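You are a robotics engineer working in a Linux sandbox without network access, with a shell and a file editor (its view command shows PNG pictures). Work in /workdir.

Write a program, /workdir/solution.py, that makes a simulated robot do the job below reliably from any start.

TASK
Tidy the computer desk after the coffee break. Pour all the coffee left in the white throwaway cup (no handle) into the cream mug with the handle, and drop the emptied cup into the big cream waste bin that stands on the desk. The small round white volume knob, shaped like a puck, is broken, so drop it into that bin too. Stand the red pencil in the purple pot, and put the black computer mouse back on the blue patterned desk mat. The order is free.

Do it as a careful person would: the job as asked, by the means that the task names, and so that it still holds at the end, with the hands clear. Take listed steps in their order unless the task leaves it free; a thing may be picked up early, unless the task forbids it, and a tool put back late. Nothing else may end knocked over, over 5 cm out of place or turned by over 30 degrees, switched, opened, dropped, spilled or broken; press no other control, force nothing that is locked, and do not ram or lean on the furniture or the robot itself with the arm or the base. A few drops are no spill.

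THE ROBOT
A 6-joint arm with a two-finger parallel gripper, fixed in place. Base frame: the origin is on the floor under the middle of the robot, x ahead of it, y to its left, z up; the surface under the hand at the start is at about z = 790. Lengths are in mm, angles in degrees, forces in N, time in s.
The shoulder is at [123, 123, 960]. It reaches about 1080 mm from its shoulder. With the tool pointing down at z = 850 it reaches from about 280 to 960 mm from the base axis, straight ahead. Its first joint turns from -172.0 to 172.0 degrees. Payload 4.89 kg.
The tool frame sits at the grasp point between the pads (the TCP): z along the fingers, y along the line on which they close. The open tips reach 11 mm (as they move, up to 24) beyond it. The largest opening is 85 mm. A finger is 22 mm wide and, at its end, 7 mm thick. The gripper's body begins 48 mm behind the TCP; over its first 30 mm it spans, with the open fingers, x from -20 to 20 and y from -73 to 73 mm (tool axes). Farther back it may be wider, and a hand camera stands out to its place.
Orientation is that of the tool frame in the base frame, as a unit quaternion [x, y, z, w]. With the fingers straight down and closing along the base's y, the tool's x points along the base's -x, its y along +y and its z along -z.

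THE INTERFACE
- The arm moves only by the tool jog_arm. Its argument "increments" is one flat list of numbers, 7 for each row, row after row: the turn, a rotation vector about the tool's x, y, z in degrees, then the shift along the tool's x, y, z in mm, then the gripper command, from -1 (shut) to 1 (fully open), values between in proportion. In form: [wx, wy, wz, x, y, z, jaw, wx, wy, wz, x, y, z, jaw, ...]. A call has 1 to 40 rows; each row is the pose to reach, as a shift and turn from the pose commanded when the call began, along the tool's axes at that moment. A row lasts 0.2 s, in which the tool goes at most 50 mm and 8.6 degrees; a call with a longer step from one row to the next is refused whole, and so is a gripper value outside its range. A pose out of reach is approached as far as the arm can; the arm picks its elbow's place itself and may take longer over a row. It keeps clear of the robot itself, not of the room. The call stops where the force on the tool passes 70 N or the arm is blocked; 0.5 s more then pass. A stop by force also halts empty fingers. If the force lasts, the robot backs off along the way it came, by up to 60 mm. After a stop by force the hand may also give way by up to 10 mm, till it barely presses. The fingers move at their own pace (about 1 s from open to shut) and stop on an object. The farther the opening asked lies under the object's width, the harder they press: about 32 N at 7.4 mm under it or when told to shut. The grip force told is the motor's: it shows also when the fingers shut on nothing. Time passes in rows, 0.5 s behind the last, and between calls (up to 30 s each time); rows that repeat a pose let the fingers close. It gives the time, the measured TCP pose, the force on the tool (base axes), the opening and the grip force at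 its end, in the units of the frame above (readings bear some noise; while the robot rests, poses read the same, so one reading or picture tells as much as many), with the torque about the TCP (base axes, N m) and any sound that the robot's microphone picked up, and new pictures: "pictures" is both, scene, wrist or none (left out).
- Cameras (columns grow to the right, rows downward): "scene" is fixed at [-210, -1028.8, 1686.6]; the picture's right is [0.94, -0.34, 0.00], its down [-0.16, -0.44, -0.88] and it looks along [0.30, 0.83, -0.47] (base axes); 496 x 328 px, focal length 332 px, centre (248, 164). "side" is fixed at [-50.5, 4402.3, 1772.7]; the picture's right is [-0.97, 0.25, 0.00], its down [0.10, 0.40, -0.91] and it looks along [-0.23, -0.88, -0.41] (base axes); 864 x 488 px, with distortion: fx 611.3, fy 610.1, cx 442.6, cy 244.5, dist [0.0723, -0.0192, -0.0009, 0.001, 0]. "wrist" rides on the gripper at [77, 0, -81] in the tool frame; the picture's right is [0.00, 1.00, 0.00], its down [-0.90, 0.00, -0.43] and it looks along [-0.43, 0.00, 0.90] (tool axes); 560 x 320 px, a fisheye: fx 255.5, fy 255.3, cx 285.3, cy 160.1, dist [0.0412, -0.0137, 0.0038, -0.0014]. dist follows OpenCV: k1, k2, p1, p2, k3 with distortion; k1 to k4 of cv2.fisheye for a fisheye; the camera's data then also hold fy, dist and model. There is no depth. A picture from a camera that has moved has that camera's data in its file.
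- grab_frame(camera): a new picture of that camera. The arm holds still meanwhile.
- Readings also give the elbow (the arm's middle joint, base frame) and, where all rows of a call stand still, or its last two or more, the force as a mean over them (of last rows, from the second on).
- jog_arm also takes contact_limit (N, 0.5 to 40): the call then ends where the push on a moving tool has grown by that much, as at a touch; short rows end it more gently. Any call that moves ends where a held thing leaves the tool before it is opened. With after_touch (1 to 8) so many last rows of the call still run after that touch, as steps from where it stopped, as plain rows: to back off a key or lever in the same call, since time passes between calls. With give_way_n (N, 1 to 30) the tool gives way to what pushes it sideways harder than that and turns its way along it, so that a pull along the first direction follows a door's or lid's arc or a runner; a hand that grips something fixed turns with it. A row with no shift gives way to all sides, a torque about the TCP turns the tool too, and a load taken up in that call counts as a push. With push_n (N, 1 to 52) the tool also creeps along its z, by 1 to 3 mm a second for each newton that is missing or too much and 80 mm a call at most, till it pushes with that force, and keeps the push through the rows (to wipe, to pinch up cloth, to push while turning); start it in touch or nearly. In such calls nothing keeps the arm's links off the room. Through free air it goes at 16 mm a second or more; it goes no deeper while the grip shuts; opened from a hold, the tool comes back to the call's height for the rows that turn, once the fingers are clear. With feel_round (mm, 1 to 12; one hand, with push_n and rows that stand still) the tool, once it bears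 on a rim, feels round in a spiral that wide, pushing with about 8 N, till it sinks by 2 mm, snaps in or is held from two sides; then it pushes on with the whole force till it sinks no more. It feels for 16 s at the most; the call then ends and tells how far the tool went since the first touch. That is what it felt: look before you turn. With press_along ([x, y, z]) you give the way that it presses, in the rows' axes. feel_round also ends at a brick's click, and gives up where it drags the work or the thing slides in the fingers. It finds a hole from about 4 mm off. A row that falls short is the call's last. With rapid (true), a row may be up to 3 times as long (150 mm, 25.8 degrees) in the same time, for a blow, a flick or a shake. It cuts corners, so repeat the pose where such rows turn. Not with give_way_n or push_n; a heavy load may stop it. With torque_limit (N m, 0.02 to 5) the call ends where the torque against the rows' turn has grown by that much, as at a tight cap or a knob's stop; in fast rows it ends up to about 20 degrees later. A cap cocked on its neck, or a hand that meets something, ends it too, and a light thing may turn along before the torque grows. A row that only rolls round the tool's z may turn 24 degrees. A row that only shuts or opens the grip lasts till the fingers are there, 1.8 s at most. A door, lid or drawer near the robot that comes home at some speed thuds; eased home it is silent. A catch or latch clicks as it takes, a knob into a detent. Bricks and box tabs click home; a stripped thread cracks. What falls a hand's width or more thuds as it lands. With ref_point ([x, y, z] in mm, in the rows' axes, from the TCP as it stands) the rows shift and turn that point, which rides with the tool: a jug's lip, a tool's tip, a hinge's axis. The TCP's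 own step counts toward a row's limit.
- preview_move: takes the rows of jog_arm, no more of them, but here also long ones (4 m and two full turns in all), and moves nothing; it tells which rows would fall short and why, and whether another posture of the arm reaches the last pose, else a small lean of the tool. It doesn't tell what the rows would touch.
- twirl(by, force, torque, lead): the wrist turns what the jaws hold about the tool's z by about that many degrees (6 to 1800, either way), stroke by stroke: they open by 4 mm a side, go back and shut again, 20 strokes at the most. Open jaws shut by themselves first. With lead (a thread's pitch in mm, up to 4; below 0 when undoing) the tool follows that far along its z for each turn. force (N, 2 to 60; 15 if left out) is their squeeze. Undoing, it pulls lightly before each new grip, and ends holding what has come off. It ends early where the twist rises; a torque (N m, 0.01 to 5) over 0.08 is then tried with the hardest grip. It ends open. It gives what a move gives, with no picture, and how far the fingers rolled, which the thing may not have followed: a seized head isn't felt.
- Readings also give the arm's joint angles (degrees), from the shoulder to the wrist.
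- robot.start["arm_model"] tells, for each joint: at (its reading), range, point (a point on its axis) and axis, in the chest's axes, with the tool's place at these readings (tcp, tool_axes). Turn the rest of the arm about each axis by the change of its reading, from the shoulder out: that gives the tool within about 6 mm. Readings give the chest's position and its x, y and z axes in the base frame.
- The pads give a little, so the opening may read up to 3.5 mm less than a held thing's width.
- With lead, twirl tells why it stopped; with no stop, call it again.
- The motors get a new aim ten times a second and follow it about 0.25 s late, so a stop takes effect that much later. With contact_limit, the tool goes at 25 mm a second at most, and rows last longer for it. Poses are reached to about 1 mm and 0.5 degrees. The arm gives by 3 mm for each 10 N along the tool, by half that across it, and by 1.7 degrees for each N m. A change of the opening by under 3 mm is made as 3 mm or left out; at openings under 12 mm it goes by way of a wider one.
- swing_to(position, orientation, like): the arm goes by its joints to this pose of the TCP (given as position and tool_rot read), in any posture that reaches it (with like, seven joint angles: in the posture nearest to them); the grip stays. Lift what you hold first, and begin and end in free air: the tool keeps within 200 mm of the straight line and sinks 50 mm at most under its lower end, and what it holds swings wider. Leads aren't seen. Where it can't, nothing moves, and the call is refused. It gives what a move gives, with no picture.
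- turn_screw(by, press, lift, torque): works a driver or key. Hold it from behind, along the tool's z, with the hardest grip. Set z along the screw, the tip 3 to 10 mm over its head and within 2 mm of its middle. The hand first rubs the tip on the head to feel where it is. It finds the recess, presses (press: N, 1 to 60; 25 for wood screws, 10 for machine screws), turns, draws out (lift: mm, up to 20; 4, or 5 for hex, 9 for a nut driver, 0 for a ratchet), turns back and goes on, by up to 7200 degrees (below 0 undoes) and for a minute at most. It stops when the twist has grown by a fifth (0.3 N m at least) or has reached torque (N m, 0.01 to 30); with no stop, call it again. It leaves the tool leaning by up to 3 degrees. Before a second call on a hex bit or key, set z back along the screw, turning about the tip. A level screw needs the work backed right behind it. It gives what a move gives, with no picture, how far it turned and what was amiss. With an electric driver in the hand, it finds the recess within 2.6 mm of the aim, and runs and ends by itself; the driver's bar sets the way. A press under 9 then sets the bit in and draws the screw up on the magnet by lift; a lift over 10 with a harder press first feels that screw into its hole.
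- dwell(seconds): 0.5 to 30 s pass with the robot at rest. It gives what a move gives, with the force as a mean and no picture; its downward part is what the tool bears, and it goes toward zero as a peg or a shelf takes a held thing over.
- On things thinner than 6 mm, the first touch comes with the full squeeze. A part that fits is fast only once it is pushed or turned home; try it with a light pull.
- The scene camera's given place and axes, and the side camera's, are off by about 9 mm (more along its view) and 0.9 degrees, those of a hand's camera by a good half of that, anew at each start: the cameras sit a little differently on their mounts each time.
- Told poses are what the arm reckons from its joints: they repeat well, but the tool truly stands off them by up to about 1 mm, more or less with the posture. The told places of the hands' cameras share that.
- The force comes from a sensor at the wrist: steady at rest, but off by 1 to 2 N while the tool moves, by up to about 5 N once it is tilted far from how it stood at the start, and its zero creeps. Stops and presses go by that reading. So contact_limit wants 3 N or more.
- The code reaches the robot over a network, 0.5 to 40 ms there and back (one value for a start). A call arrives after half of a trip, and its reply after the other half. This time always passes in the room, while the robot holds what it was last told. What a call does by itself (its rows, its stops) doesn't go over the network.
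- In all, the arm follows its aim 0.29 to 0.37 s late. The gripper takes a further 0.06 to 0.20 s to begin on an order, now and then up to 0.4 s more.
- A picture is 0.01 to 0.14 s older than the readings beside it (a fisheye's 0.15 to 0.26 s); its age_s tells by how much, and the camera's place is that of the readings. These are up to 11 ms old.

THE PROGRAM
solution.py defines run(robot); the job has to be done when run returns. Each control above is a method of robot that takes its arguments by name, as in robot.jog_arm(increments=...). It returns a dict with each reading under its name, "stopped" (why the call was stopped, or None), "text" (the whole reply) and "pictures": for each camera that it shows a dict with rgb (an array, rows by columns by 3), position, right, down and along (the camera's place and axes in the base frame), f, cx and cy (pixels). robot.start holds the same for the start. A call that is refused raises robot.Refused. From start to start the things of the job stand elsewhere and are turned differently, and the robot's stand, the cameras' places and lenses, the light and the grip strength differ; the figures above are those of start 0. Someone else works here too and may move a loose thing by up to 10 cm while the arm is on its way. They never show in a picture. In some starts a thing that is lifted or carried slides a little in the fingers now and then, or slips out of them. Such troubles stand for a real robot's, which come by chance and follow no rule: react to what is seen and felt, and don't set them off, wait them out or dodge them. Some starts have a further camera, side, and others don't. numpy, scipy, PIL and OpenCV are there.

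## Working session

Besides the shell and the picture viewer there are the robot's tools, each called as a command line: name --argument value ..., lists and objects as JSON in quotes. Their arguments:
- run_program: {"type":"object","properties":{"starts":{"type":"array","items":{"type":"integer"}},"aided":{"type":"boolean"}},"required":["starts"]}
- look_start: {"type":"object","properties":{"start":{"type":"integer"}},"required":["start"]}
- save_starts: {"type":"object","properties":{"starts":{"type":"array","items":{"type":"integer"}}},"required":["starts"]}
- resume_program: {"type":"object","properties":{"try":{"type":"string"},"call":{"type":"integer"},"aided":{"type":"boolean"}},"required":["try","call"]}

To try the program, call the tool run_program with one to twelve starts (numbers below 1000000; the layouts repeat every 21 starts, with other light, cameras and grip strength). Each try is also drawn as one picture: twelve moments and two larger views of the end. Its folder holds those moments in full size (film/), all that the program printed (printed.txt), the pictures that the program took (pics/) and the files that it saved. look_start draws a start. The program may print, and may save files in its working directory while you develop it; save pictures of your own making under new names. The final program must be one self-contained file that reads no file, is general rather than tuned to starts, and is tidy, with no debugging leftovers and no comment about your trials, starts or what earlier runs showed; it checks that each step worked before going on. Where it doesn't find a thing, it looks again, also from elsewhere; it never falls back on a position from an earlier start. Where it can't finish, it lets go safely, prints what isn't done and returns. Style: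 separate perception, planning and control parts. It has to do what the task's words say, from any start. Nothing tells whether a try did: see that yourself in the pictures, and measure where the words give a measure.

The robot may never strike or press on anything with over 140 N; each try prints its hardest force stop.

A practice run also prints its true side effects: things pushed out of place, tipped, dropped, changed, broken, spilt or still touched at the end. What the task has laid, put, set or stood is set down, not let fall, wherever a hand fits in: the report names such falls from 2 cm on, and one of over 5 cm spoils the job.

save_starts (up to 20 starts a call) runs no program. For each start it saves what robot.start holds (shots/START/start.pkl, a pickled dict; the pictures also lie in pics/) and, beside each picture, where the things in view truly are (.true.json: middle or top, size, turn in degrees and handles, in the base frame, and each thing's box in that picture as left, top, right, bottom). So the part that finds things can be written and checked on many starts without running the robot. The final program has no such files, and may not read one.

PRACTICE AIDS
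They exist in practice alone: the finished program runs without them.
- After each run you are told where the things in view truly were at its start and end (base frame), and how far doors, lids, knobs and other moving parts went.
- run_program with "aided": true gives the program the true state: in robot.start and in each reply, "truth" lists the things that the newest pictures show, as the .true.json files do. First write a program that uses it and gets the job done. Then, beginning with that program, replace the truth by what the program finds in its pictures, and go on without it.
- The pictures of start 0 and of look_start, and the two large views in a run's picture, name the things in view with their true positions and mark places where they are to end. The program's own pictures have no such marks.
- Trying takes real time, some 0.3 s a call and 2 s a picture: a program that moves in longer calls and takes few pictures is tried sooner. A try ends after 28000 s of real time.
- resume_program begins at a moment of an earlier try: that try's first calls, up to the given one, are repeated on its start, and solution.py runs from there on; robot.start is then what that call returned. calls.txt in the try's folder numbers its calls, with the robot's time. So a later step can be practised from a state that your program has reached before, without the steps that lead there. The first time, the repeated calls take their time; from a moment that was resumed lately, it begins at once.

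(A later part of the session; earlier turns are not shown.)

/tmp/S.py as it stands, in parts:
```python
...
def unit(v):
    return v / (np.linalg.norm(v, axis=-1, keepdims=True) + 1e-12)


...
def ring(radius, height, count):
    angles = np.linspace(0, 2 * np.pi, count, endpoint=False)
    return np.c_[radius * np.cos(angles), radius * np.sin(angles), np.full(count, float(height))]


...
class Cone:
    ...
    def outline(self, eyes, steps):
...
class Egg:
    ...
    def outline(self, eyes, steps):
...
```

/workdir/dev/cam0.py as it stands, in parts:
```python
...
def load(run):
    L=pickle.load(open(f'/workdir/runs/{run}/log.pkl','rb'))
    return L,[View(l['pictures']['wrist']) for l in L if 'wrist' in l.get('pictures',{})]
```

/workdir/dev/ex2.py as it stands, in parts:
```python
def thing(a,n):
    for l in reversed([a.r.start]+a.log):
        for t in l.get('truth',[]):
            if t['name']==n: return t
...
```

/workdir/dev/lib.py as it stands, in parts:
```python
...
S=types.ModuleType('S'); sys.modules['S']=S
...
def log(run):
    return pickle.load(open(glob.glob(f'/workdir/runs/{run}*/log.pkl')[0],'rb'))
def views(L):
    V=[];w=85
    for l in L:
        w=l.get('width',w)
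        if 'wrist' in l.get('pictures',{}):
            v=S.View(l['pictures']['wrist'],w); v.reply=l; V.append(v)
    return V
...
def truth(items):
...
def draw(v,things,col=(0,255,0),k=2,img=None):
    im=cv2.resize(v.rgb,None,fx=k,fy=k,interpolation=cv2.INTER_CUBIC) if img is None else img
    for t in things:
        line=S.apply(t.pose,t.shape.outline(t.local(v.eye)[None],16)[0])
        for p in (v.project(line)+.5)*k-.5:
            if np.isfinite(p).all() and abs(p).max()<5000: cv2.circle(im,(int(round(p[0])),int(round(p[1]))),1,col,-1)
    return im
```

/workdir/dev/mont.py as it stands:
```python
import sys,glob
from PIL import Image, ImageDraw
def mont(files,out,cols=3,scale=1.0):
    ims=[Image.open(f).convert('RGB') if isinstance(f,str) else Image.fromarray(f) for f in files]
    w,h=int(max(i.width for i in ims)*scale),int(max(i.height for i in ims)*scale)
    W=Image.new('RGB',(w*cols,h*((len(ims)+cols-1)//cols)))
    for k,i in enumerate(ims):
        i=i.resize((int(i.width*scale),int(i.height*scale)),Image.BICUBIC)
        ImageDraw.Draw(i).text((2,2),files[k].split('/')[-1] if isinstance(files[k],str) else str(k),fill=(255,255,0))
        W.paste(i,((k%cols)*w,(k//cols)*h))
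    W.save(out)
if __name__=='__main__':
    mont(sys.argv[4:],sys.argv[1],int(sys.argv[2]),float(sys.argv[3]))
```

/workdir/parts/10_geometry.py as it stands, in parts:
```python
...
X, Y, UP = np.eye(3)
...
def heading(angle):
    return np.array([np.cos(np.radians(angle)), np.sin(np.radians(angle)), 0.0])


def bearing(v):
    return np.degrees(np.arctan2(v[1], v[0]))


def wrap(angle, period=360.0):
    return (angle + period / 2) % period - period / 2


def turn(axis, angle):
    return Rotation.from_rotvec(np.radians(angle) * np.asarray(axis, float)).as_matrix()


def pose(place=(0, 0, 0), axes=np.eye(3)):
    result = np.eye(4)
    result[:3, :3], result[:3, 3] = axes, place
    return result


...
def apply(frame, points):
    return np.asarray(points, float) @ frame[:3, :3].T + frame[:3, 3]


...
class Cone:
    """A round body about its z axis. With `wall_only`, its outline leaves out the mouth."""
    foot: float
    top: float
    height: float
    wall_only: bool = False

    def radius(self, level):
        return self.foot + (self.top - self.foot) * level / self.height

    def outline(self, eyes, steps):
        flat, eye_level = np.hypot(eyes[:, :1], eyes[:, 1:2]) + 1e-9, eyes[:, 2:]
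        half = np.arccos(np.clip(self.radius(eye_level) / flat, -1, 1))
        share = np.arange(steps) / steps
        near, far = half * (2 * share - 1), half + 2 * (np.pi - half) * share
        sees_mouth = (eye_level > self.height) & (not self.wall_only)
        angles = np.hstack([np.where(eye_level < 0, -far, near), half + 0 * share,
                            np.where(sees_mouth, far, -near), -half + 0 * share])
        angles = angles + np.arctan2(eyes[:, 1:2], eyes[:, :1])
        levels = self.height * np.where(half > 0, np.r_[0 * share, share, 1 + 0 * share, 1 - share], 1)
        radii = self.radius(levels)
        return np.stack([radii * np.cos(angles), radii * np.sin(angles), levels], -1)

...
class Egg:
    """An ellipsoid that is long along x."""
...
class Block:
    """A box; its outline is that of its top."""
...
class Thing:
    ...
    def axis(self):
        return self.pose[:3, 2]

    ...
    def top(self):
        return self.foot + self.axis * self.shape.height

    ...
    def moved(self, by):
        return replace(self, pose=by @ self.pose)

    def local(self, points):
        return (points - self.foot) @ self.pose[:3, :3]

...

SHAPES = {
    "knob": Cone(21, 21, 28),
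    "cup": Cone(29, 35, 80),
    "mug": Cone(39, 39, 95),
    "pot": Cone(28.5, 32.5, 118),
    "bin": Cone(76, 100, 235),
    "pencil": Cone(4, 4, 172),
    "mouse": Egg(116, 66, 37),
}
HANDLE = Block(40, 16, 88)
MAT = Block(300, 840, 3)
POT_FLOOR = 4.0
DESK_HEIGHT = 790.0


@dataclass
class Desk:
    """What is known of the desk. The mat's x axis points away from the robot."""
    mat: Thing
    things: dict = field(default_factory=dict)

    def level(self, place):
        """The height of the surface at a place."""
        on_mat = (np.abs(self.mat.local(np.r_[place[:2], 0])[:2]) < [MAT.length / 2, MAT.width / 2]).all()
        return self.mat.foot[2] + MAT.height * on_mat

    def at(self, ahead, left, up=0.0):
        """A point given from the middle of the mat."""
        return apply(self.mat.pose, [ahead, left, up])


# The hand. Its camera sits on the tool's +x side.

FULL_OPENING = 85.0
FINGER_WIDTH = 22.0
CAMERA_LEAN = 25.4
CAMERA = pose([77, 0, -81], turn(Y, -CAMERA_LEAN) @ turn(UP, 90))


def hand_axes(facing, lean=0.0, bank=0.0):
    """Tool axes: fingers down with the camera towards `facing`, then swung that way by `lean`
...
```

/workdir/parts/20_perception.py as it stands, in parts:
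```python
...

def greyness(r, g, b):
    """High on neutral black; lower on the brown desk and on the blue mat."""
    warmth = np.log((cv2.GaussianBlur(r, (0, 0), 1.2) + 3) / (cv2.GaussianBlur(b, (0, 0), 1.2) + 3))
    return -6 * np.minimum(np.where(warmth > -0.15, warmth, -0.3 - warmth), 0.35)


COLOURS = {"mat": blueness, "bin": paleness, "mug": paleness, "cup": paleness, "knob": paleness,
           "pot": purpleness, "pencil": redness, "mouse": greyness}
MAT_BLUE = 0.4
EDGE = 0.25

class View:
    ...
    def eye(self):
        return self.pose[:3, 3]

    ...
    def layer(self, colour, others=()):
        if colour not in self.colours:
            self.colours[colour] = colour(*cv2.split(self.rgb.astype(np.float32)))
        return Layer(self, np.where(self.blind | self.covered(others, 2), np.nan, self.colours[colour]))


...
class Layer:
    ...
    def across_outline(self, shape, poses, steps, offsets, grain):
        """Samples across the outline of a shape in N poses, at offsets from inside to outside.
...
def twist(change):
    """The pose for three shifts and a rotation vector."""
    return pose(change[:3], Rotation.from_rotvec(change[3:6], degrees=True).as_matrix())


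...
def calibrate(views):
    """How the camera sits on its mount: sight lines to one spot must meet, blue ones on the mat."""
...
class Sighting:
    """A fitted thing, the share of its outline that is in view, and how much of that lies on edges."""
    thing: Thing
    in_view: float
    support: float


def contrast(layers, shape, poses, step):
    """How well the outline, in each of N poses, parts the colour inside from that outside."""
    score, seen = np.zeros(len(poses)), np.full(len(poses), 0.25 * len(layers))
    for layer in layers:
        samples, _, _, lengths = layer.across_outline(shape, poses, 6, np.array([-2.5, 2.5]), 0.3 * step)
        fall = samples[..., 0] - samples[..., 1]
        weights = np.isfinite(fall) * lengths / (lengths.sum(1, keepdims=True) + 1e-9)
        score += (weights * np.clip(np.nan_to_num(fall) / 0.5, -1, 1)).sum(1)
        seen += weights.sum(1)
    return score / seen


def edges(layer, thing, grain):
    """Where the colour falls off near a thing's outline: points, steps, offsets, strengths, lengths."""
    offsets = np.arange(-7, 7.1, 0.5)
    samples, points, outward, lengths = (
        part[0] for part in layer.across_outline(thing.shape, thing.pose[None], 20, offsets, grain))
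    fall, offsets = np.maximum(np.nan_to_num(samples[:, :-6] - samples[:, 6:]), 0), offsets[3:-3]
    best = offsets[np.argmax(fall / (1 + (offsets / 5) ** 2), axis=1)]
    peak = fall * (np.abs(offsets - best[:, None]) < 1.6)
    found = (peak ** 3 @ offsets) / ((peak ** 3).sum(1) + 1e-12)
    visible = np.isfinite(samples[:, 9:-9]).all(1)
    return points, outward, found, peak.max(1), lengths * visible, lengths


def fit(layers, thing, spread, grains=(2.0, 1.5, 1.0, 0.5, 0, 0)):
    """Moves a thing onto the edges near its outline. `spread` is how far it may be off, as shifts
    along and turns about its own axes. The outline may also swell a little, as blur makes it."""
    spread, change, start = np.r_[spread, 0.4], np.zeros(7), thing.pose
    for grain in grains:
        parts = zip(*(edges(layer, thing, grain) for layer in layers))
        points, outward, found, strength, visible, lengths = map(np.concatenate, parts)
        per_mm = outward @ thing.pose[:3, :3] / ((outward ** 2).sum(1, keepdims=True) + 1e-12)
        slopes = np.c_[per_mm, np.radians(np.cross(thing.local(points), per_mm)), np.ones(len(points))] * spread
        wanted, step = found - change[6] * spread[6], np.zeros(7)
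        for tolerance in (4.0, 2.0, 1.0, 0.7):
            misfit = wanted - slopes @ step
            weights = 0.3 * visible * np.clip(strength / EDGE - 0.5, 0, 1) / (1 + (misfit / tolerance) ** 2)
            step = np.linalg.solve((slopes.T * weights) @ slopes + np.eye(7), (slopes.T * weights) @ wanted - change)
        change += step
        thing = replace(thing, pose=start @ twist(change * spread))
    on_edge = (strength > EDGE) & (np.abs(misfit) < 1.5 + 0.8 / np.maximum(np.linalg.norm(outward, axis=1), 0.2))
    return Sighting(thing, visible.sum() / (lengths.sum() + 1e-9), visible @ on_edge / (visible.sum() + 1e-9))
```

```bash
cd /workdir; python3 - <<'E'
s=open('parts/10_geometry.py').read()
s=s.replace('''    """A round body about its z axis. With `wall_only`, its outline leaves out the mouth."""
    foot: float
    top: float
    height: float
    wall_only: bool = False
''','''    """A round body about its z axis. With a `band`, only the wall between two levels is outlined."""
    foot: float
    top: float
    height: float
    band: tuple = ()
''')
s=s.replace('''        sees_mouth = (eye_level > self.height) & (not self.wall_only)
        angles = np.hstack([np.where(eye_level < 0, -far, near), half + 0 * share,
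                            np.where(sees_mouth, far, -near), -half + 0 * share])
        angles = angles + np.arctan2(eyes[:, 1:2], eyes[:, :1])
        levels = self.height * np.where(half > 0, np.r_[0 * share, share, 1 + 0 * share, 1 - share], 1)
''','''        low, high = self.band or (0, self.height)
        angles = np.hstack([np.where((eye_level < low) & (not self.band), -far, near), half + 0 * share,
                            np.where((eye_level > high) & (not self.band), far, -near), -half + 0 * share])
        angles = angles + np.arctan2(eyes[:, 1:2], eyes[:, :1])
        levels = low + (high - low) * np.where(half > 0, np.r_[0 * share, share, 1 + 0 * share, 1 - share], 1)
''')
old=s[s.index('SHAPES = {'):s.index('# The hand. Its camera')]
new='''SHAPES = {
    "bin": Cone(77, 100, 235),
    "mug": Cone(37.5, 41, 95),
    "cup": Cone(29, 35.3, 80),
    "pot": Cone(28, 34, 120),
    "knob": Cone(21, 21.5, 27),
    "pencil": Cone(3.7, 3.7, 174),
    "mouse": Egg(116, 66, 38),
}
HANDLE = Block(40, 16, 88)
MAT = Block(300, 840, 3)
DESK_HEIGHT = 790.0


def standing(name, place, angle=0.0):
    return Thing(name, SHAPES[name], pose(place, turn(UP, angle)))


def lying(name, place, angle):
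    """A round thing on its side, with its middle over `place` and its top towards `angle`."""
    shape = SHAPES[name]
    taper = np.degrees(np.arctan2(shape.top - shape.foot, shape.height))
    foot = place + shape.foot * UP - shape.height / 2 * heading(angle)
    return Thing(name, shape, pose(foot, turn(UP, angle) @ turn(Y, 90 - taper)))


@dataclass
class Desk:
    """What is known of the desk. The mat's x axis points away from the robot."""
    mat: Thing
    things: dict = field(default_factory=dict)
    clutter: list = field(default_factory=list)

    def at(self, ahead, left, up=0.0):
        """Points given from the middle of the mat."""
        return apply(self.mat.pose, np.stack(np.broadcast_arrays(ahead, left, up), -1))

    def grid(self, ahead, left, step):
        """Points on the desk top, over two ranges from the middle of the mat."""
        return self.at(*np.meshgrid(np.arange(*ahead, step), np.arange(*left, step), indexing="ij"))

    def dropped(self, points):
        """Points moved up or down onto the desk, the mat or the clutter."""
        level = np.full(points.shape[:-1], DESK_HEIGHT)
        for block in [self.mat, *self.clutter]:
            over = (np.abs(block.local(points)[..., :2]) < [block.shape.length / 2, block.shape.width / 2]).all(-1)
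            level = np.maximum(level, over * block.top[2])
        return np.concatenate([points[..., :2], level[..., None]], -1)

    def besides(self, *names):
        """The things other than those named, with the mug's handle as one of its own."""
        others = [thing for name, thing in self.things.items() if name not in names]
        return others + [Thing("mug", HANDLE, thing.pose @ pose(58 * X)) for thing in others if thing.name == "mug"]


'''
s=s.replace(old,new)
open('parts/10_geometry.py','w').write(s)

s=open('parts/20_perception.py').read()
s=s.replace('''MAT_BLUE = 0.4
''','''COLOURED_PARTS = {"bin": replace(SHAPES["bin"], band=(0, 219)), "pencil": replace(SHAPES["pencil"], band=(19, 155))}
DESK_TOP = (-190, 200), (-860, 470)
MAT_BLUE = 0.4
''')
s=s.replace('''    offsets = np.arange(-7, 7.1, 0.5)
    samples, points, outward, lengths = (
        part[0] for part in layer.across_outline(thing.shape, thing.pose[None], 20, offsets, grain))''','''    shape, offsets = COLOURED_PARTS.get(thing.name, thing.shape), np.arange(-7, 7.1, 0.5)
    samples, points, outward, lengths = (
        part[0] for part in layer.across_outline(shape, thing.pose[None], 20, offsets, grain))''')
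s=s.replace('''def contrast(layers, shape, poses, step):
    """How well the outline, in each of N poses, parts the colour inside from that outside."""
''','''def contrast(layers, thing, poses, step):
    """How well a thing's outline, in each of N poses, parts the colour inside from that outside."""
    shape = COLOURED_PARTS.get(thing.name, thing.shape)
''')
s=s.replace('''    support: float

''','''    support: float

    @property
    def sure(self):
        return self.in_view > 0.3 and self.support > 0.72

''',1)
s+='''

def settle(layers, thing):
    """Fits a thing that rests on a level surface."""
    vertical = np.abs(thing.pose[2, :3]) > 0.7
    return fit(layers, thing, np.r_[12.0 * ~vertical, 12.0 * vertical])


def best_guesses(layers, stances, places, step):
    """The few most promising ways of putting one of the stances at one of the places."""
    scores = np.zeros((len(stances), len(places)))
    for row, stance in zip(scores, stances):
        poses = np.tile(stance.pose, (len(places), 1, 1))
        poses[:, :3, 3] += places
        row[:] = contrast(layers, stance, poses, step)
    for _ in range(4):
        which, where = np.unravel_index(np.argmax(scores), scores.shape)
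        if scores[which, where] > 0.1:
            yield stances[which].moved(pose(places[where]))
        scores[:, np.linalg.norm(places - places[where], axis=1) < 2.5 * step] = 0


def best_sighting(layers, guesses):
    sightings = [settle(layers, guess) for guess in guesses]
    return max((sighting for sighting in sightings if sighting.sure), default=None,
               key=lambda sighting: sighting.support + 0.2 * sighting.in_view)


def patches(mask, points, least_area):
    """Middle, long direction, length and width of each patch of a mask over a grid of points."""
    labels, count = ndimage.label(mask, np.ones((3, 3)))
    cell = np.linalg.norm(points[1, 0, :2] - points[0, 0, :2])
    for label in 1 + np.flatnonzero(np.bincount(labels.ravel(), minlength=count + 1)[1:] * cell ** 2 > least_area):
        middle, (length, width), angle = cv2.minAreaRect(points[labels == label][:, :2].astype(np.float32))
        yield np.r_[middle, 0], angle + 90 * (width > length), max(length, width) + cell, min(length, width) + cell


def blend(layers, points):
    """The mean over the layers that show each point; 0 where none does."""
    samples = np.array([layer.at(points) for layer in layers])
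    return np.nansum(samples, 0) / np.maximum(np.isfinite(samples).sum(0), 1)


def find_mat(views):
    layers = [view.layer(blueness) for view in views]
    points = np.stack(np.meshgrid(np.arange(150, 1200, 6), np.arange(-1000, 1000, 6), [DESK_HEIGHT], indexing="ij"), -1)[:, :, 0]
    found = list(patches(blend(layers, points) > MAT_BLUE, points, 50000))
    if not found:
        return None
    middle, angle, _, _ = max(found, key=lambda patch: patch[2] * patch[3])
    stances = [Thing("mat", MAT, pose(axes=turn(UP, wrap(angle + 90, 180) + off))) for off in np.arange(-9, 10, 1.5)]
    places = middle + np.array(list(product(range(-60, 61, 12), range(-96, 97, 12), [DESK_HEIGHT])))
    sightings = [settle(layers, guess) for guess in best_guesses(layers, stances, places, 16)]
    best = max(sightings, key=lambda sighting: sighting.support * sighting.in_view, default=None)
    return best.thing if best and best.support > 0.5 else None


def find_clutter(views, desk):
    """What else lies on the mat: things that hide its blue, and blue ones that stand above it."""
    points = desk.grid((8 - MAT.length / 2, MAT.length / 2 - 4), (8 - MAT.width / 2, MAT.width / 2 - 4), 3)
    blue = np.array([view.layer(blueness, desk.besides()).at(points + MAT.height * UP) for view in views])
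    hidden = (blue < MAT_BLUE).any(0) & ~(blue > MAT_BLUE).any(0)

    def disagreement(height):
        details = []
        for view in views:
            shade = view.layer(greenness, desk.besides()).at(points + (MAT.height + height) * UP)
            details.append(shade - ndimage.convolve(shade, np.full((7, 7), 1 / 49)))
        spread = np.ma.masked_invalid(details).var(0, ddof=1).filled(0)
        return ndimage.uniform_filter(np.minimum(spread, 0.01), 7)

    raised = np.minimum(disagreement(8), disagreement(14)) < 0.75 * disagreement(0)
    return [Thing("clutter", Block(length + 6, width + 6, height), pose(middle + desk.mat.top[2] * UP, turn(UP, angle)))
            for mask, height in ((hidden, 28), (raised & (blue > MAT_BLUE).any(0), 12))
            for middle, angle, length, width in patches(ndimage.binary_opening(mask, iterations=3), points, 2500)]


def with_handle(mug, views):
    """The mug, turned so that its x axis points to the handle."""
    angles = np.arange(0, 360, 5)
    bars = np.array([[mug.foot + 70 * heading(angle) + level * UP for level in (40, 50, 60)] for angle in angles])
    pale = np.array([view.layer(paleness).at(bars).mean(1) for view in views])
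    scores = np.ma.masked_invalid(pale).min(0).filled(0)
    return standing("mug", mug.foot, angles[np.argmax(ndimage.uniform_filter1d(scores, 3, mode="wrap"))])


def pencil_guesses(layers, desk):
    points = desk.dropped(desk.grid(*DESK_TOP, 2)) + 4 * UP
    for middle, angle, length, width in patches(blend(layers, points) > 0.35, points, 200):
        if 70 < length < 200 and width < 30:
            yield lying("pencil", desk.dropped(middle), angle)


def find(name, views, desk, held=(), toppled=False):
    """Looks for a thing where it was last seen, then near there, or else all over the desk."""
    layers = [view.layer(COLOURS[name], [*desk.besides(name), *held]) for view in views]
    last = desk.things.get(name)
    sighting = best_sighting(layers, [last]) if last else None
    if sighting is None and name == "pencil":
        sighting = best_sighting(layers, pencil_guesses(layers, desk))
    elif sighting is None:
        step = 14 if name == "bin" else 9
        places = desk.dropped(desk.grid(*DESK_TOP, step)).reshape(-1, 3)
        if last:
            places = places[np.linalg.norm(places - last.middle, axis=1) < 130 + last.shape.height / 2]
        stances = [standing(name, 0 * UP, angle) for angle in range(0, 180, 20 if name == "mouse" else 180)]
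        if toppled and name != "mouse":
            stances += [lying(name, 0 * UP, angle) for angle in range(0, 360 if name == "cup" else 180, 30)]
        sighting = best_sighting(layers, best_guesses(layers, stances, places, step))
    return sighting and sighting.thing
'''
s=s.replace('''def greyness(''','''def greenness(r, g, b):
    return np.log(g + 20)


def greyness(''')
open('parts/20_perception.py','w').write(s)
E
cat >> dev/lib.py <<'E'
def err(th,t):
    d=th.middle-t['c']; s=f"{d[0]:.1f},{d[1]:.1f}"
    if th.name=='mouse' or th.name=='mat': s+=f" a{S.wrap(S.bearing(th.pose[:3,0])-t['yaw'],180 if th.name=='mouse' else 90):.1f}"
    if th.name=='mug': s+=f" a{S.wrap(S.bearing(th.pose[:3,0])-t['yaw']):.0f}"
    if th.name=='pencil': s+=f" a{S.wrap(S.bearing(th.axis)-t['yaw'],180):.1f}"
    return s
E
cat > dev/t3.py <<'E'
from lib import *
ims=[]
for run,sel in (('004',[0,1,2,4,5,7]),('011',[0,1,2,3,4,5])):
    V=views(log(run)); V=[V[k] for k in sel]; m,n=S.calibrate(V)
    T={}
    for v in V: v.mount=m; T.update(truth(v.reply['truth']))
    t=time.time(); D=S.Desk(S.find_mat(V)); print('mat',err(D.mat,T['mat']),round(time.time()-t,1))
    for n in S.SHAPES:
        t=time.time(); th=S.find(n,V,D)
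        if th and n=='mug': th=S.with_handle(th,V)
        if th: D.things[n]=th
        print(n,th and err(th,T[n]),round(time.time()-t,1))
    D.clutter=S.find_clutter(V,D)
    for c in D.clutter: print(np.round(D.mat.local(c.foot)),c.shape)
    ims.append(draw(V[0],[D.mat]+D.besides()+D.clutter))
mont(ims,'/workdir/view/a.png',1,1)
E
cd dev; python3 t3.py
```

```text
mat -0.4,-1.6 a0.3 0.5
bin -3.8,3.1 0.4
mug -1.9,-1.0 a2 0.9
cup -1.1,0.2 0.9
pot -0.8,-0.8 0.9
knob -1.3,0.2 0.9
pencil -0.0,-7.4 a0.5 0.2
mouse -2.8,0.7 a-3.4 6.8
[105. -95.   3.] Block(length=np.float64(450.0), width=np.float64(84.00006103515624), height=28)
[ -94. -164.    3.] Block(length=np.float64(342.0), width=np.float64(105.00002288818358), height=12)
[ 30. 283.   3.] Block(length=np.float64(142.069091796875), width=np.float64(73.23486328124999), height=12)
[ 93. 142.   3.] Block(length=np.float64(108.17612457275389), width=np.float64(52.74533081054686), height=12)
mat -1.8,-0.7 a-0.2 0.4
bin -4.5,0.2 0.4
mug -62.4,158.8 a-40 0.9
cup None 0.9
pot -0.5,-1.1 0.9
knob -1.0,1.1 0.9
pencil -1.2,-5.6 a-0.1 0.2
mouse -2.7,-0.6 a-1.6 6.8
[  -4. -130.    3.] Block(length=np.float64(81.12493896484379), width=np.float64(76.88224792480473), height=28)
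[104. -95.   3.] Block(length=np.float64(443.99996948242193), width=np.float64(87.00005340576176), height=28)
[ -97. -157.    3.] Block(length=np.float64(357.02413940429693), width=np.float64(142.78228759765628), height=12)
```

View /workdir/view/a.png

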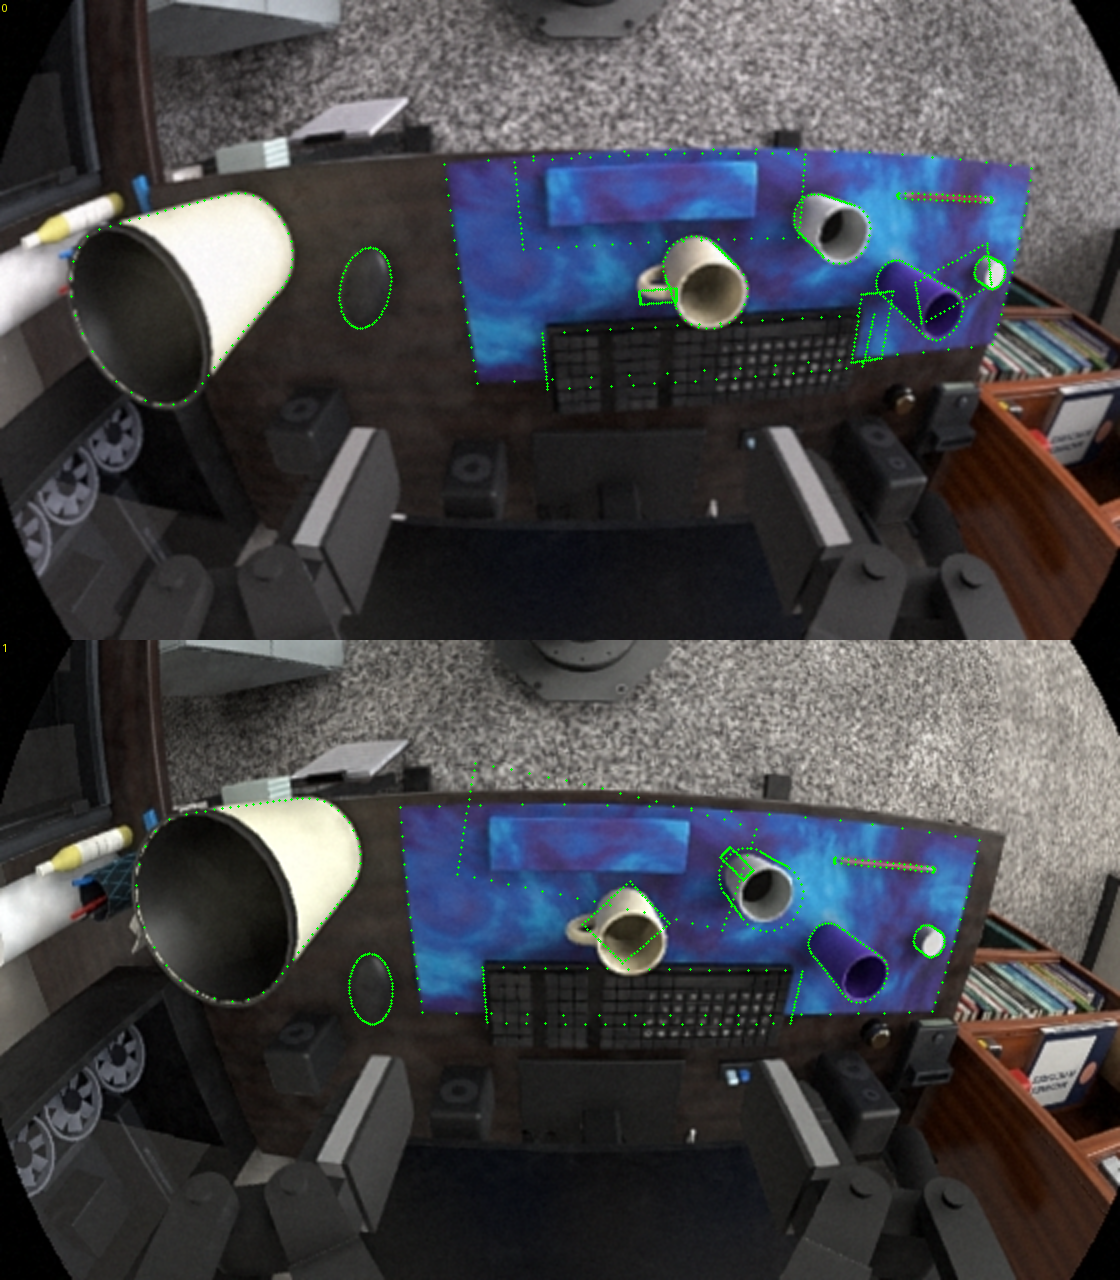

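```bash
cd /workdir; python3 - <<'E'
s=open('parts/20_perception.py').read()
old=s[s.index('def fit(layers'):s.index('def settle(')]
new='''def fit(layers, thing, spread, grains=(2.0, 1.5, 1.0, 0.5, 0, 0)):
    """Moves a thing onto the edges near its outline. `spread` is how far it may be off, as shifts
    along and turns about its own axes. The outline may also swell by a pixel, as blur makes it."""
    change, swell, start = np.zeros(6), 0.0, thing.pose
    for grain in grains:
        parts = zip(*(edges(layer, thing, grain) for layer in layers))
        points, outward, found, strength, visible, lengths = map(np.concatenate, parts)
        per_mm = outward @ thing.pose[:3, :3] / ((outward ** 2).sum(1, keepdims=True) + 1e-12)
        slopes = np.c_[per_mm, np.radians(np.cross(thing.local(points), per_mm))] * spread
        misfit = found - swell
        for tolerance in (4.0, 2.0, 1.0, 0.7):
            weights = 0.3 * visible * np.clip(strength / EDGE - 0.5, 0, 1) / (1 + (misfit / tolerance) ** 2)
            step = np.linalg.solve((slopes.T * weights) @ slopes + np.eye(6), (slopes.T * weights) @ (found - swell) - change)
            swell = np.clip(weights @ (found - slopes @ step) / (weights.sum() + 3), -1, 1)
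            misfit = found - swell - slopes @ step
        change += step
        thing = replace(thing, pose=start @ twist(change * spread))
    on_edge = (strength > EDGE) & (np.abs(misfit) < 1.2 + 0.8 / np.maximum(np.linalg.norm(outward, axis=1), 0.2))
    return Sighting(thing, visible.sum() / (lengths.sum() + 1e-9), visible @ on_edge / (visible.sum() + 1e-9))


'''
s=s.replace(old,new)
open('parts/20_perception.py','w').write(s)
E
cat > dev/t4.py <<'E'
from lib import *
from scipy import ndimage
ims=[]
for run,sel in (('004',[0,1,2,4,5,7]),('011',[0,1,2,3,4,5])):
    V=views(log(run)); V=[V[k] for k in sel]; m,n=S.calibrate(V)
    T={}
    for v in V: v.mount=m; T.update(truth(v.reply['truth']))
    D=S.Desk(S.find_mat(V))
    for n in list(S.SHAPES)[:6]:
        th=S.find(n,V,D)
        if th and n=='mug': th=S.with_handle(th,V)
        if th: D.things[n]=th
        print(n,th and err(th,T[n]),end=' | ')
    P=D.grid((-142,146),(-412,416),2)
    def dis(h):
        det=[]
        for v in V:
            sh=v.layer(S.greenness,D.besides()).at(P+(3+h)*S.UP); ok=np.isfinite(sh)&(v.layer(S.blueness).at(P+(3+h)*S.UP)>.4)
            g=lambda s: ndimage.gaussian_filter(np.where(ok,sh,0),s)/(ndimage.gaussian_filter(ok*1.,s)+1e-6)
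            det.append(np.where(ok,g(.8)-g(3),np.nan))
        det=np.array(det); n=np.isfinite(det).sum(0); s1=np.nansum(det,0)**2; s2=np.nansum(det**2,0)
        return ndimage.uniform_filter(s1-s2,13)/(ndimage.uniform_filter(s2*(n-1),13)+1e-5)
    d={h:dis(h) for h in (0,6,12,18)}
    col=[S.blend([v.layer(S.greenness,D.besides()) for v in V],P+3*S.UP)-4.]+[d[0],d[12],np.argmax([d[h] for h in d],0)/3,(d[12]>d[0]+.2)*1.]
    ims.append(np.repeat(np.clip(np.vstack(col)*200,0,255).astype(np.uint8)[...,None],3,2))
mont(ims,'/workdir/view/a.png',2,1.3)
E
cd dev; python3 t4.py
```

```text
bin -3.8,3.1 | mug -1.9,-1.0 a2 | cup -1.1,0.2 | pot -0.9,-1.3 | knob -1.3,0.2 | pencil -0.0,-7.4 a0.5 | bin -4.5,0.2 | mug -2.4,-1.3 a0 | cup -2.1,-0.0 | pot -0.5,-1.1 | knob -1.0,1.1 | pencil -1.2,-5.6 a-0.1 | 
```

View /workdir/view/a.png

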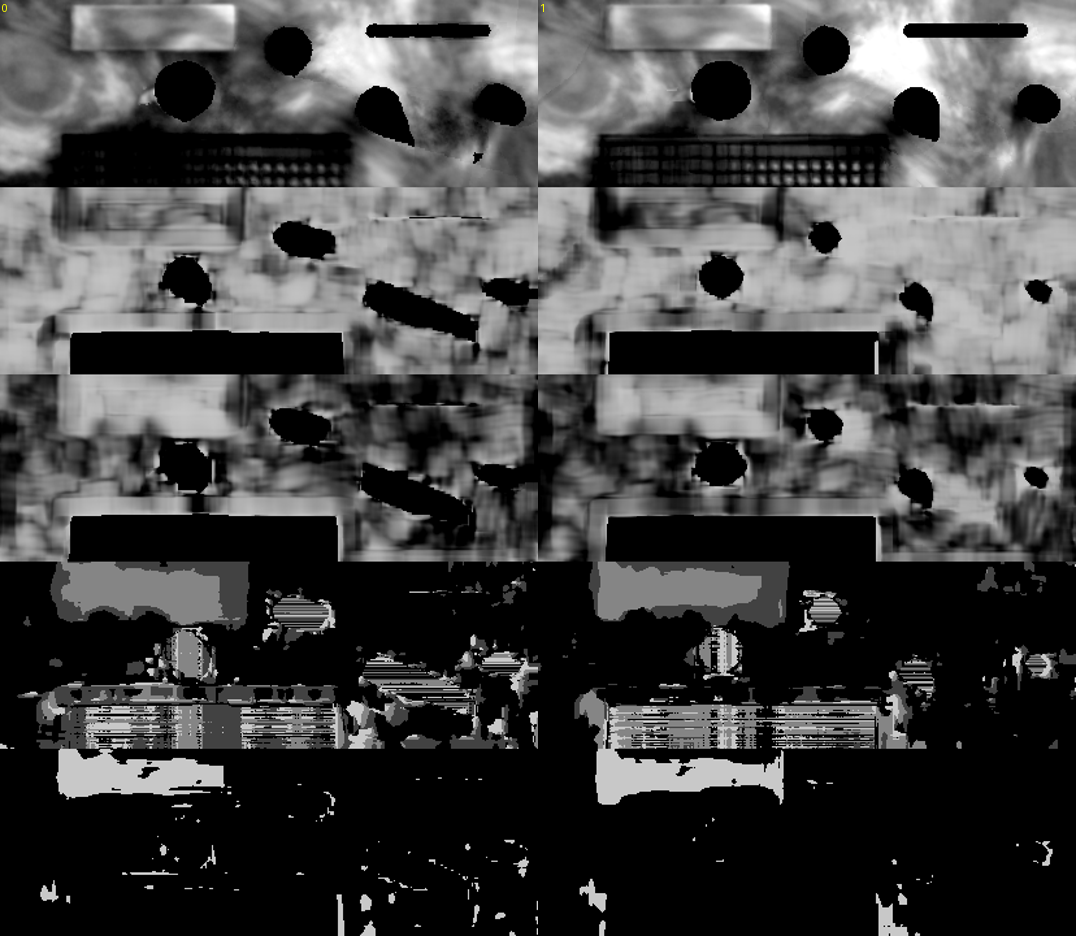

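```bash
cd /workdir; python3 - <<'E'
s=open('parts/20_perception.py').read()
old=s[s.index('def find_clutter('):s.index('def with_handle(')]
new='''def agreement(patterns):
    """How alike the fine detail of several pictures of one plane is, up to 1."""
    details = []
    for pattern in patterns:
        seen = np.isfinite(pattern)
        fine, coarse = (ndimage.gaussian_filter(np.nan_to_num(pattern), blur)
                        / (ndimage.gaussian_filter(1.0 * seen, blur) + 1e-6) for blur in (0.8, 3))
        details.append(np.where(seen, fine - coarse, np.nan))
    power, others = np.nansum(np.square(details), 0), np.isfinite(details).sum(0) - 1
    shared = np.nansum(details, 0) ** 2 - power
    return ndimage.uniform_filter(shared, 11) / (ndimage.uniform_filter(power * others, 11) + 1e-5)


def find_clutter(views, desk):
    """What else lies on the mat: things that hide its blue, and blue ones that stand above it."""
    points = desk.grid((6 - MAT.length / 2, MAT.length / 2 - 4), (6 - MAT.width / 2, MAT.width / 2 - 4), 2)
    layers = [(view.layer(blueness, desk.besides()), view.layer(greenness)) for view in views]
    flat, high = points + MAT.height * UP, points + (MAT.height + WRIST_REST) * UP
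    on_mat, above = (agreement([np.where(blue.at(plane) > MAT_BLUE, green.at(plane), np.nan) for blue, green in layers])
                     for plane in (flat, high))
    blues = np.array([blue.at(flat) for blue, _ in layers])
    hidden = ndimage.binary_opening((blues < MAT_BLUE).any(0) & ~(blues > MAT_BLUE).any(0), iterations=4)
    raised = ndimage.binary_opening(ndimage.gaussian_filter(above - on_mat, 3) > 0.1, iterations=8) & ~hidden
    return [Thing("clutter", Block(length + edge, width + edge, height), pose(middle + desk.mat.top[2] * UP, turn(UP, angle)))
            for mask, height, edge in ((hidden, KEYBOARD, 6), (raised, WRIST_REST, -12))
            for middle, angle, length, width in patches(mask, points, 4000)]


'''
s=s.replace(old,new)
s=s.replace("MAT_BLUE = 0.4\n","KEYBOARD, WRIST_REST = 28.0, 12.0\nMAT_BLUE = 0.4\n")
s+='''

def find_in_hand(load, view):
    """Where a held thing sits now. It can hardly move along its y axis, on which the fingers close."""
    layers = [view.layer(COLOURS[load.name])]
    guesses = [replace(load, pose=load.pose @ pose(slide * UP, turn(Y, swing)))
               for slide in (0, -8, 8) for swing in (0, -8, 8)]
    sightings = [fit(layers, guess, np.array([3, 1, 6, 1, 4, 0])) for guess in guesses]
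    best = max(sightings, key=lambda sighting: sighting.support - 0.002 * sum(gap(sighting.thing.pose, load.pose)))
    return best.thing if best.in_view > 0.3 and best.support > 0.5 else None


def brightness(r, g, b):
    return (r + g + b) / 3


def holds_coffee(vessel, view):
    """Whether the floor of a cup or mug, seen through its mouth, is far darker than its rim."""
    shape = vessel.shape
    floor = np.vstack([ring(share * shape.foot, 6, 24) for share in (0.2, 0.45, 0.7)])
    eye = vessel.local(view.eye)
    at_mouth = floor + (eye - floor) * (shape.height - 6) / (eye[2] - 6)
    floor = floor[np.hypot(at_mouth[:, 0], at_mouth[:, 1]) < shape.top - 7]
    layer = view.layer(brightness)
    below, rim = (layer.at(apply(vessel.pose, points)) for points in (floor, ring(shape.top - 4, shape.height - 8, 36)))
    if min(np.isfinite(below).sum(), np.isfinite(rim).sum()) < 5:
        return None
    return np.nanpercentile(below, 30) / np.nanmedian(rim)


def litter_area(waste_bin, view):
    """How much of the bin's dark floor is covered by something lighter, in mm squared."""
    cells = np.array(list(product(range(-66, 67, 3), range(-66, 67, 3), [25])))
    shades = view.layer(brightness).at(apply(waste_bin.pose, cells[np.hypot(cells[:, 0], cells[:, 1]) < 66]))
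    shades = shades[np.isfinite(shades)]
    return 9.0 * (shades > 1.5 * np.percentile(shades, 20) + 6).sum() if len(shades) else 0.0


def pencil_in_pot(pot, view):
    """The pencil as it stands in the pot, if there is a red streak that rises out of its mouth."""
    shape, layer, best, best_score = SHAPES["pencil"], view.layer(redness), None, 0.2
    tops = np.vstack([ring(pot.shape.top - inset, pot.shape.height, 48) for inset in (7, 14, 22)])
    feet = np.vstack([ring(radius, 4, 12) for radius in (10, pot.shape.foot - 4)])
    for foot in feet:
        axes = unit(tops - foot)
        line = apply(pot.pose, foot + axes[:, None] * np.arange(95, 150, 4)[:, None])
        aside = 9 * unit(np.cross(line - view.eye, axes[:, None] @ pot.pose[:3, :3].T))
        streak = layer.at(line) - np.fmax(layer.at(line + aside), layer.at(line - aside))
        scores = np.clip(np.nan_to_num(streak), -0.6, 0.6).mean(1)
        if scores.max() > best_score:
            tilt = Rotation.align_vectors(axes[np.argmax(scores)], UP)[0].as_matrix()
            best, best_score = Thing("pencil", shape, pot.pose @ pose(foot, tilt)), scores.max()
    return best
'''
open('parts/20_perception.py','w').write(s)
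E
python3 - <<'E'
import pickle,numpy as np,json
for k in range(21):
    s=pickle.load(open(f'/workdir/shots/{k}/start.pkl','rb'))
    T={}
    for c in ('wrist','scene','side'):
        try:
            for t in json.load(open(f'/workdir/shots/{k}/pics/000_{c}.true.json'))['things']: T.setdefault(t['name'],t)
        except FileNotFoundError: pass
    m=np.array(T['desk mat'].get('centre',T['desk mat'].get('top')))
    f=lambda n: (np.round(np.array(T[n].get('centre',T[n].get('top')))-m)[:2].astype(int).tolist(),T[n]['yaw']) if n in T else None
    print(k,np.round(s['position']).astype(int),m[:2],f('computer mouse'),f('cream waste bin')[0] if f('cream waste bin') else None)
    if k==3:
        for n,t in T.items(): print('   ',n,np.round(np.array(t.get('centre',t.get('top')))-m),t.get('size'),t['yaw'])
print(s['arm_model']['range'])
E
```

```text
0 [ 436  -43 1308] [565. 240.] ([27, -546], 70.0) None
1 [ 434  192 1256] [645. 180.] ([105, -490], -100.0) None
2 [ 387  -19 1340] [545. 180.] ([105, -490], -100.0) None
3 [ 447  -73 1285] [585. 187.] ([125, -507], 77.0) [-18, -742]
    mixing cup [-65.  29.  42.] [70.0, 70.0, 80.0] -180.0
    mug [  -4. -148.   49.] [116.0, 78.0, 95.0] -90.0
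    cream waste bin [ -18. -742.    2.] [110.0, 110.0] -28.0
    volume knob [ 13. 350.  16.] [42.0, 42.0, 28.0] -180.0
    pencil [-97. 249.   6.] [172.0, 8.0, 8.0] -90.0
    printed pot [ 24. 170.   6.] [38.0, 38.0] -180.0
    fan test stand [-1494.  3257.   102.] [170.0, 192.0, 66.0] 0.0
    computer mouse [ 125. -507.   17.] [66.0, 116.0, 37.0] 77.0
    desk mat [0. 0. 0.] [300.0, 840.0, 3.0] -180.0
4 [ 343  182 1337] [595. 180.] ([91, -489], 85.0) None
5 [ 361  307 1253] [645. 180.] ([26, -505], 110.0) None
6 [ 388   14 1341] [595. 130.] ([95, -474], 80.0) None
7 [ 230  312 1275] [545. 180.] ([-14, -491], 162.0) [-31, -718]
8 [ 386  -42 1339] [595. 230.] ([75, -478], -90.0) None
9 [ 356  156 1299] [645. 180.] ([-69, -538], 163.0) [-7, -739]
10 [ 472   50 1237] [545. 180.] ([-17, -485], -88.0) [7, -657]
11 [ 302 -242 1323] [595. 130.] ([105, -490], -100.0) None
12 [ 268  279 1324] [595. 180.] ([116, -467], -99.0) None
13 [ 349  170 1345] [645. 230.] ([-22, -464], -88.0) None
14 [ 319  221 1302] [595. 180.] ([137, -478], -83.0) None
15 [ 474   -1 1269] [595. 180.] ([118, -494], 91.0) None
16 [ 386   38 1308] [545. 180.] ([105, -490], -100.0) None
17 [ 473  -44 1284] [595. 180.] ([105, -490], -100.0) None
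18 [ 442  173 1265] [595. 230.] ([-27, -525], -165.0) None
19 [ 208  327 1299] [645. 230.] ([-77, -489], -84.0) [-51, -703]
20 [ 472   48 1240] [545. 180.] ([-103, -476], 117.0) None
[[-170.0, 170.0], [-95.0, 112.0], [0.0, 0.0], [2.0, 164.0], [-66.0, 273.0], [-170.0, 170.0], [-175.0, 175.0]]
```

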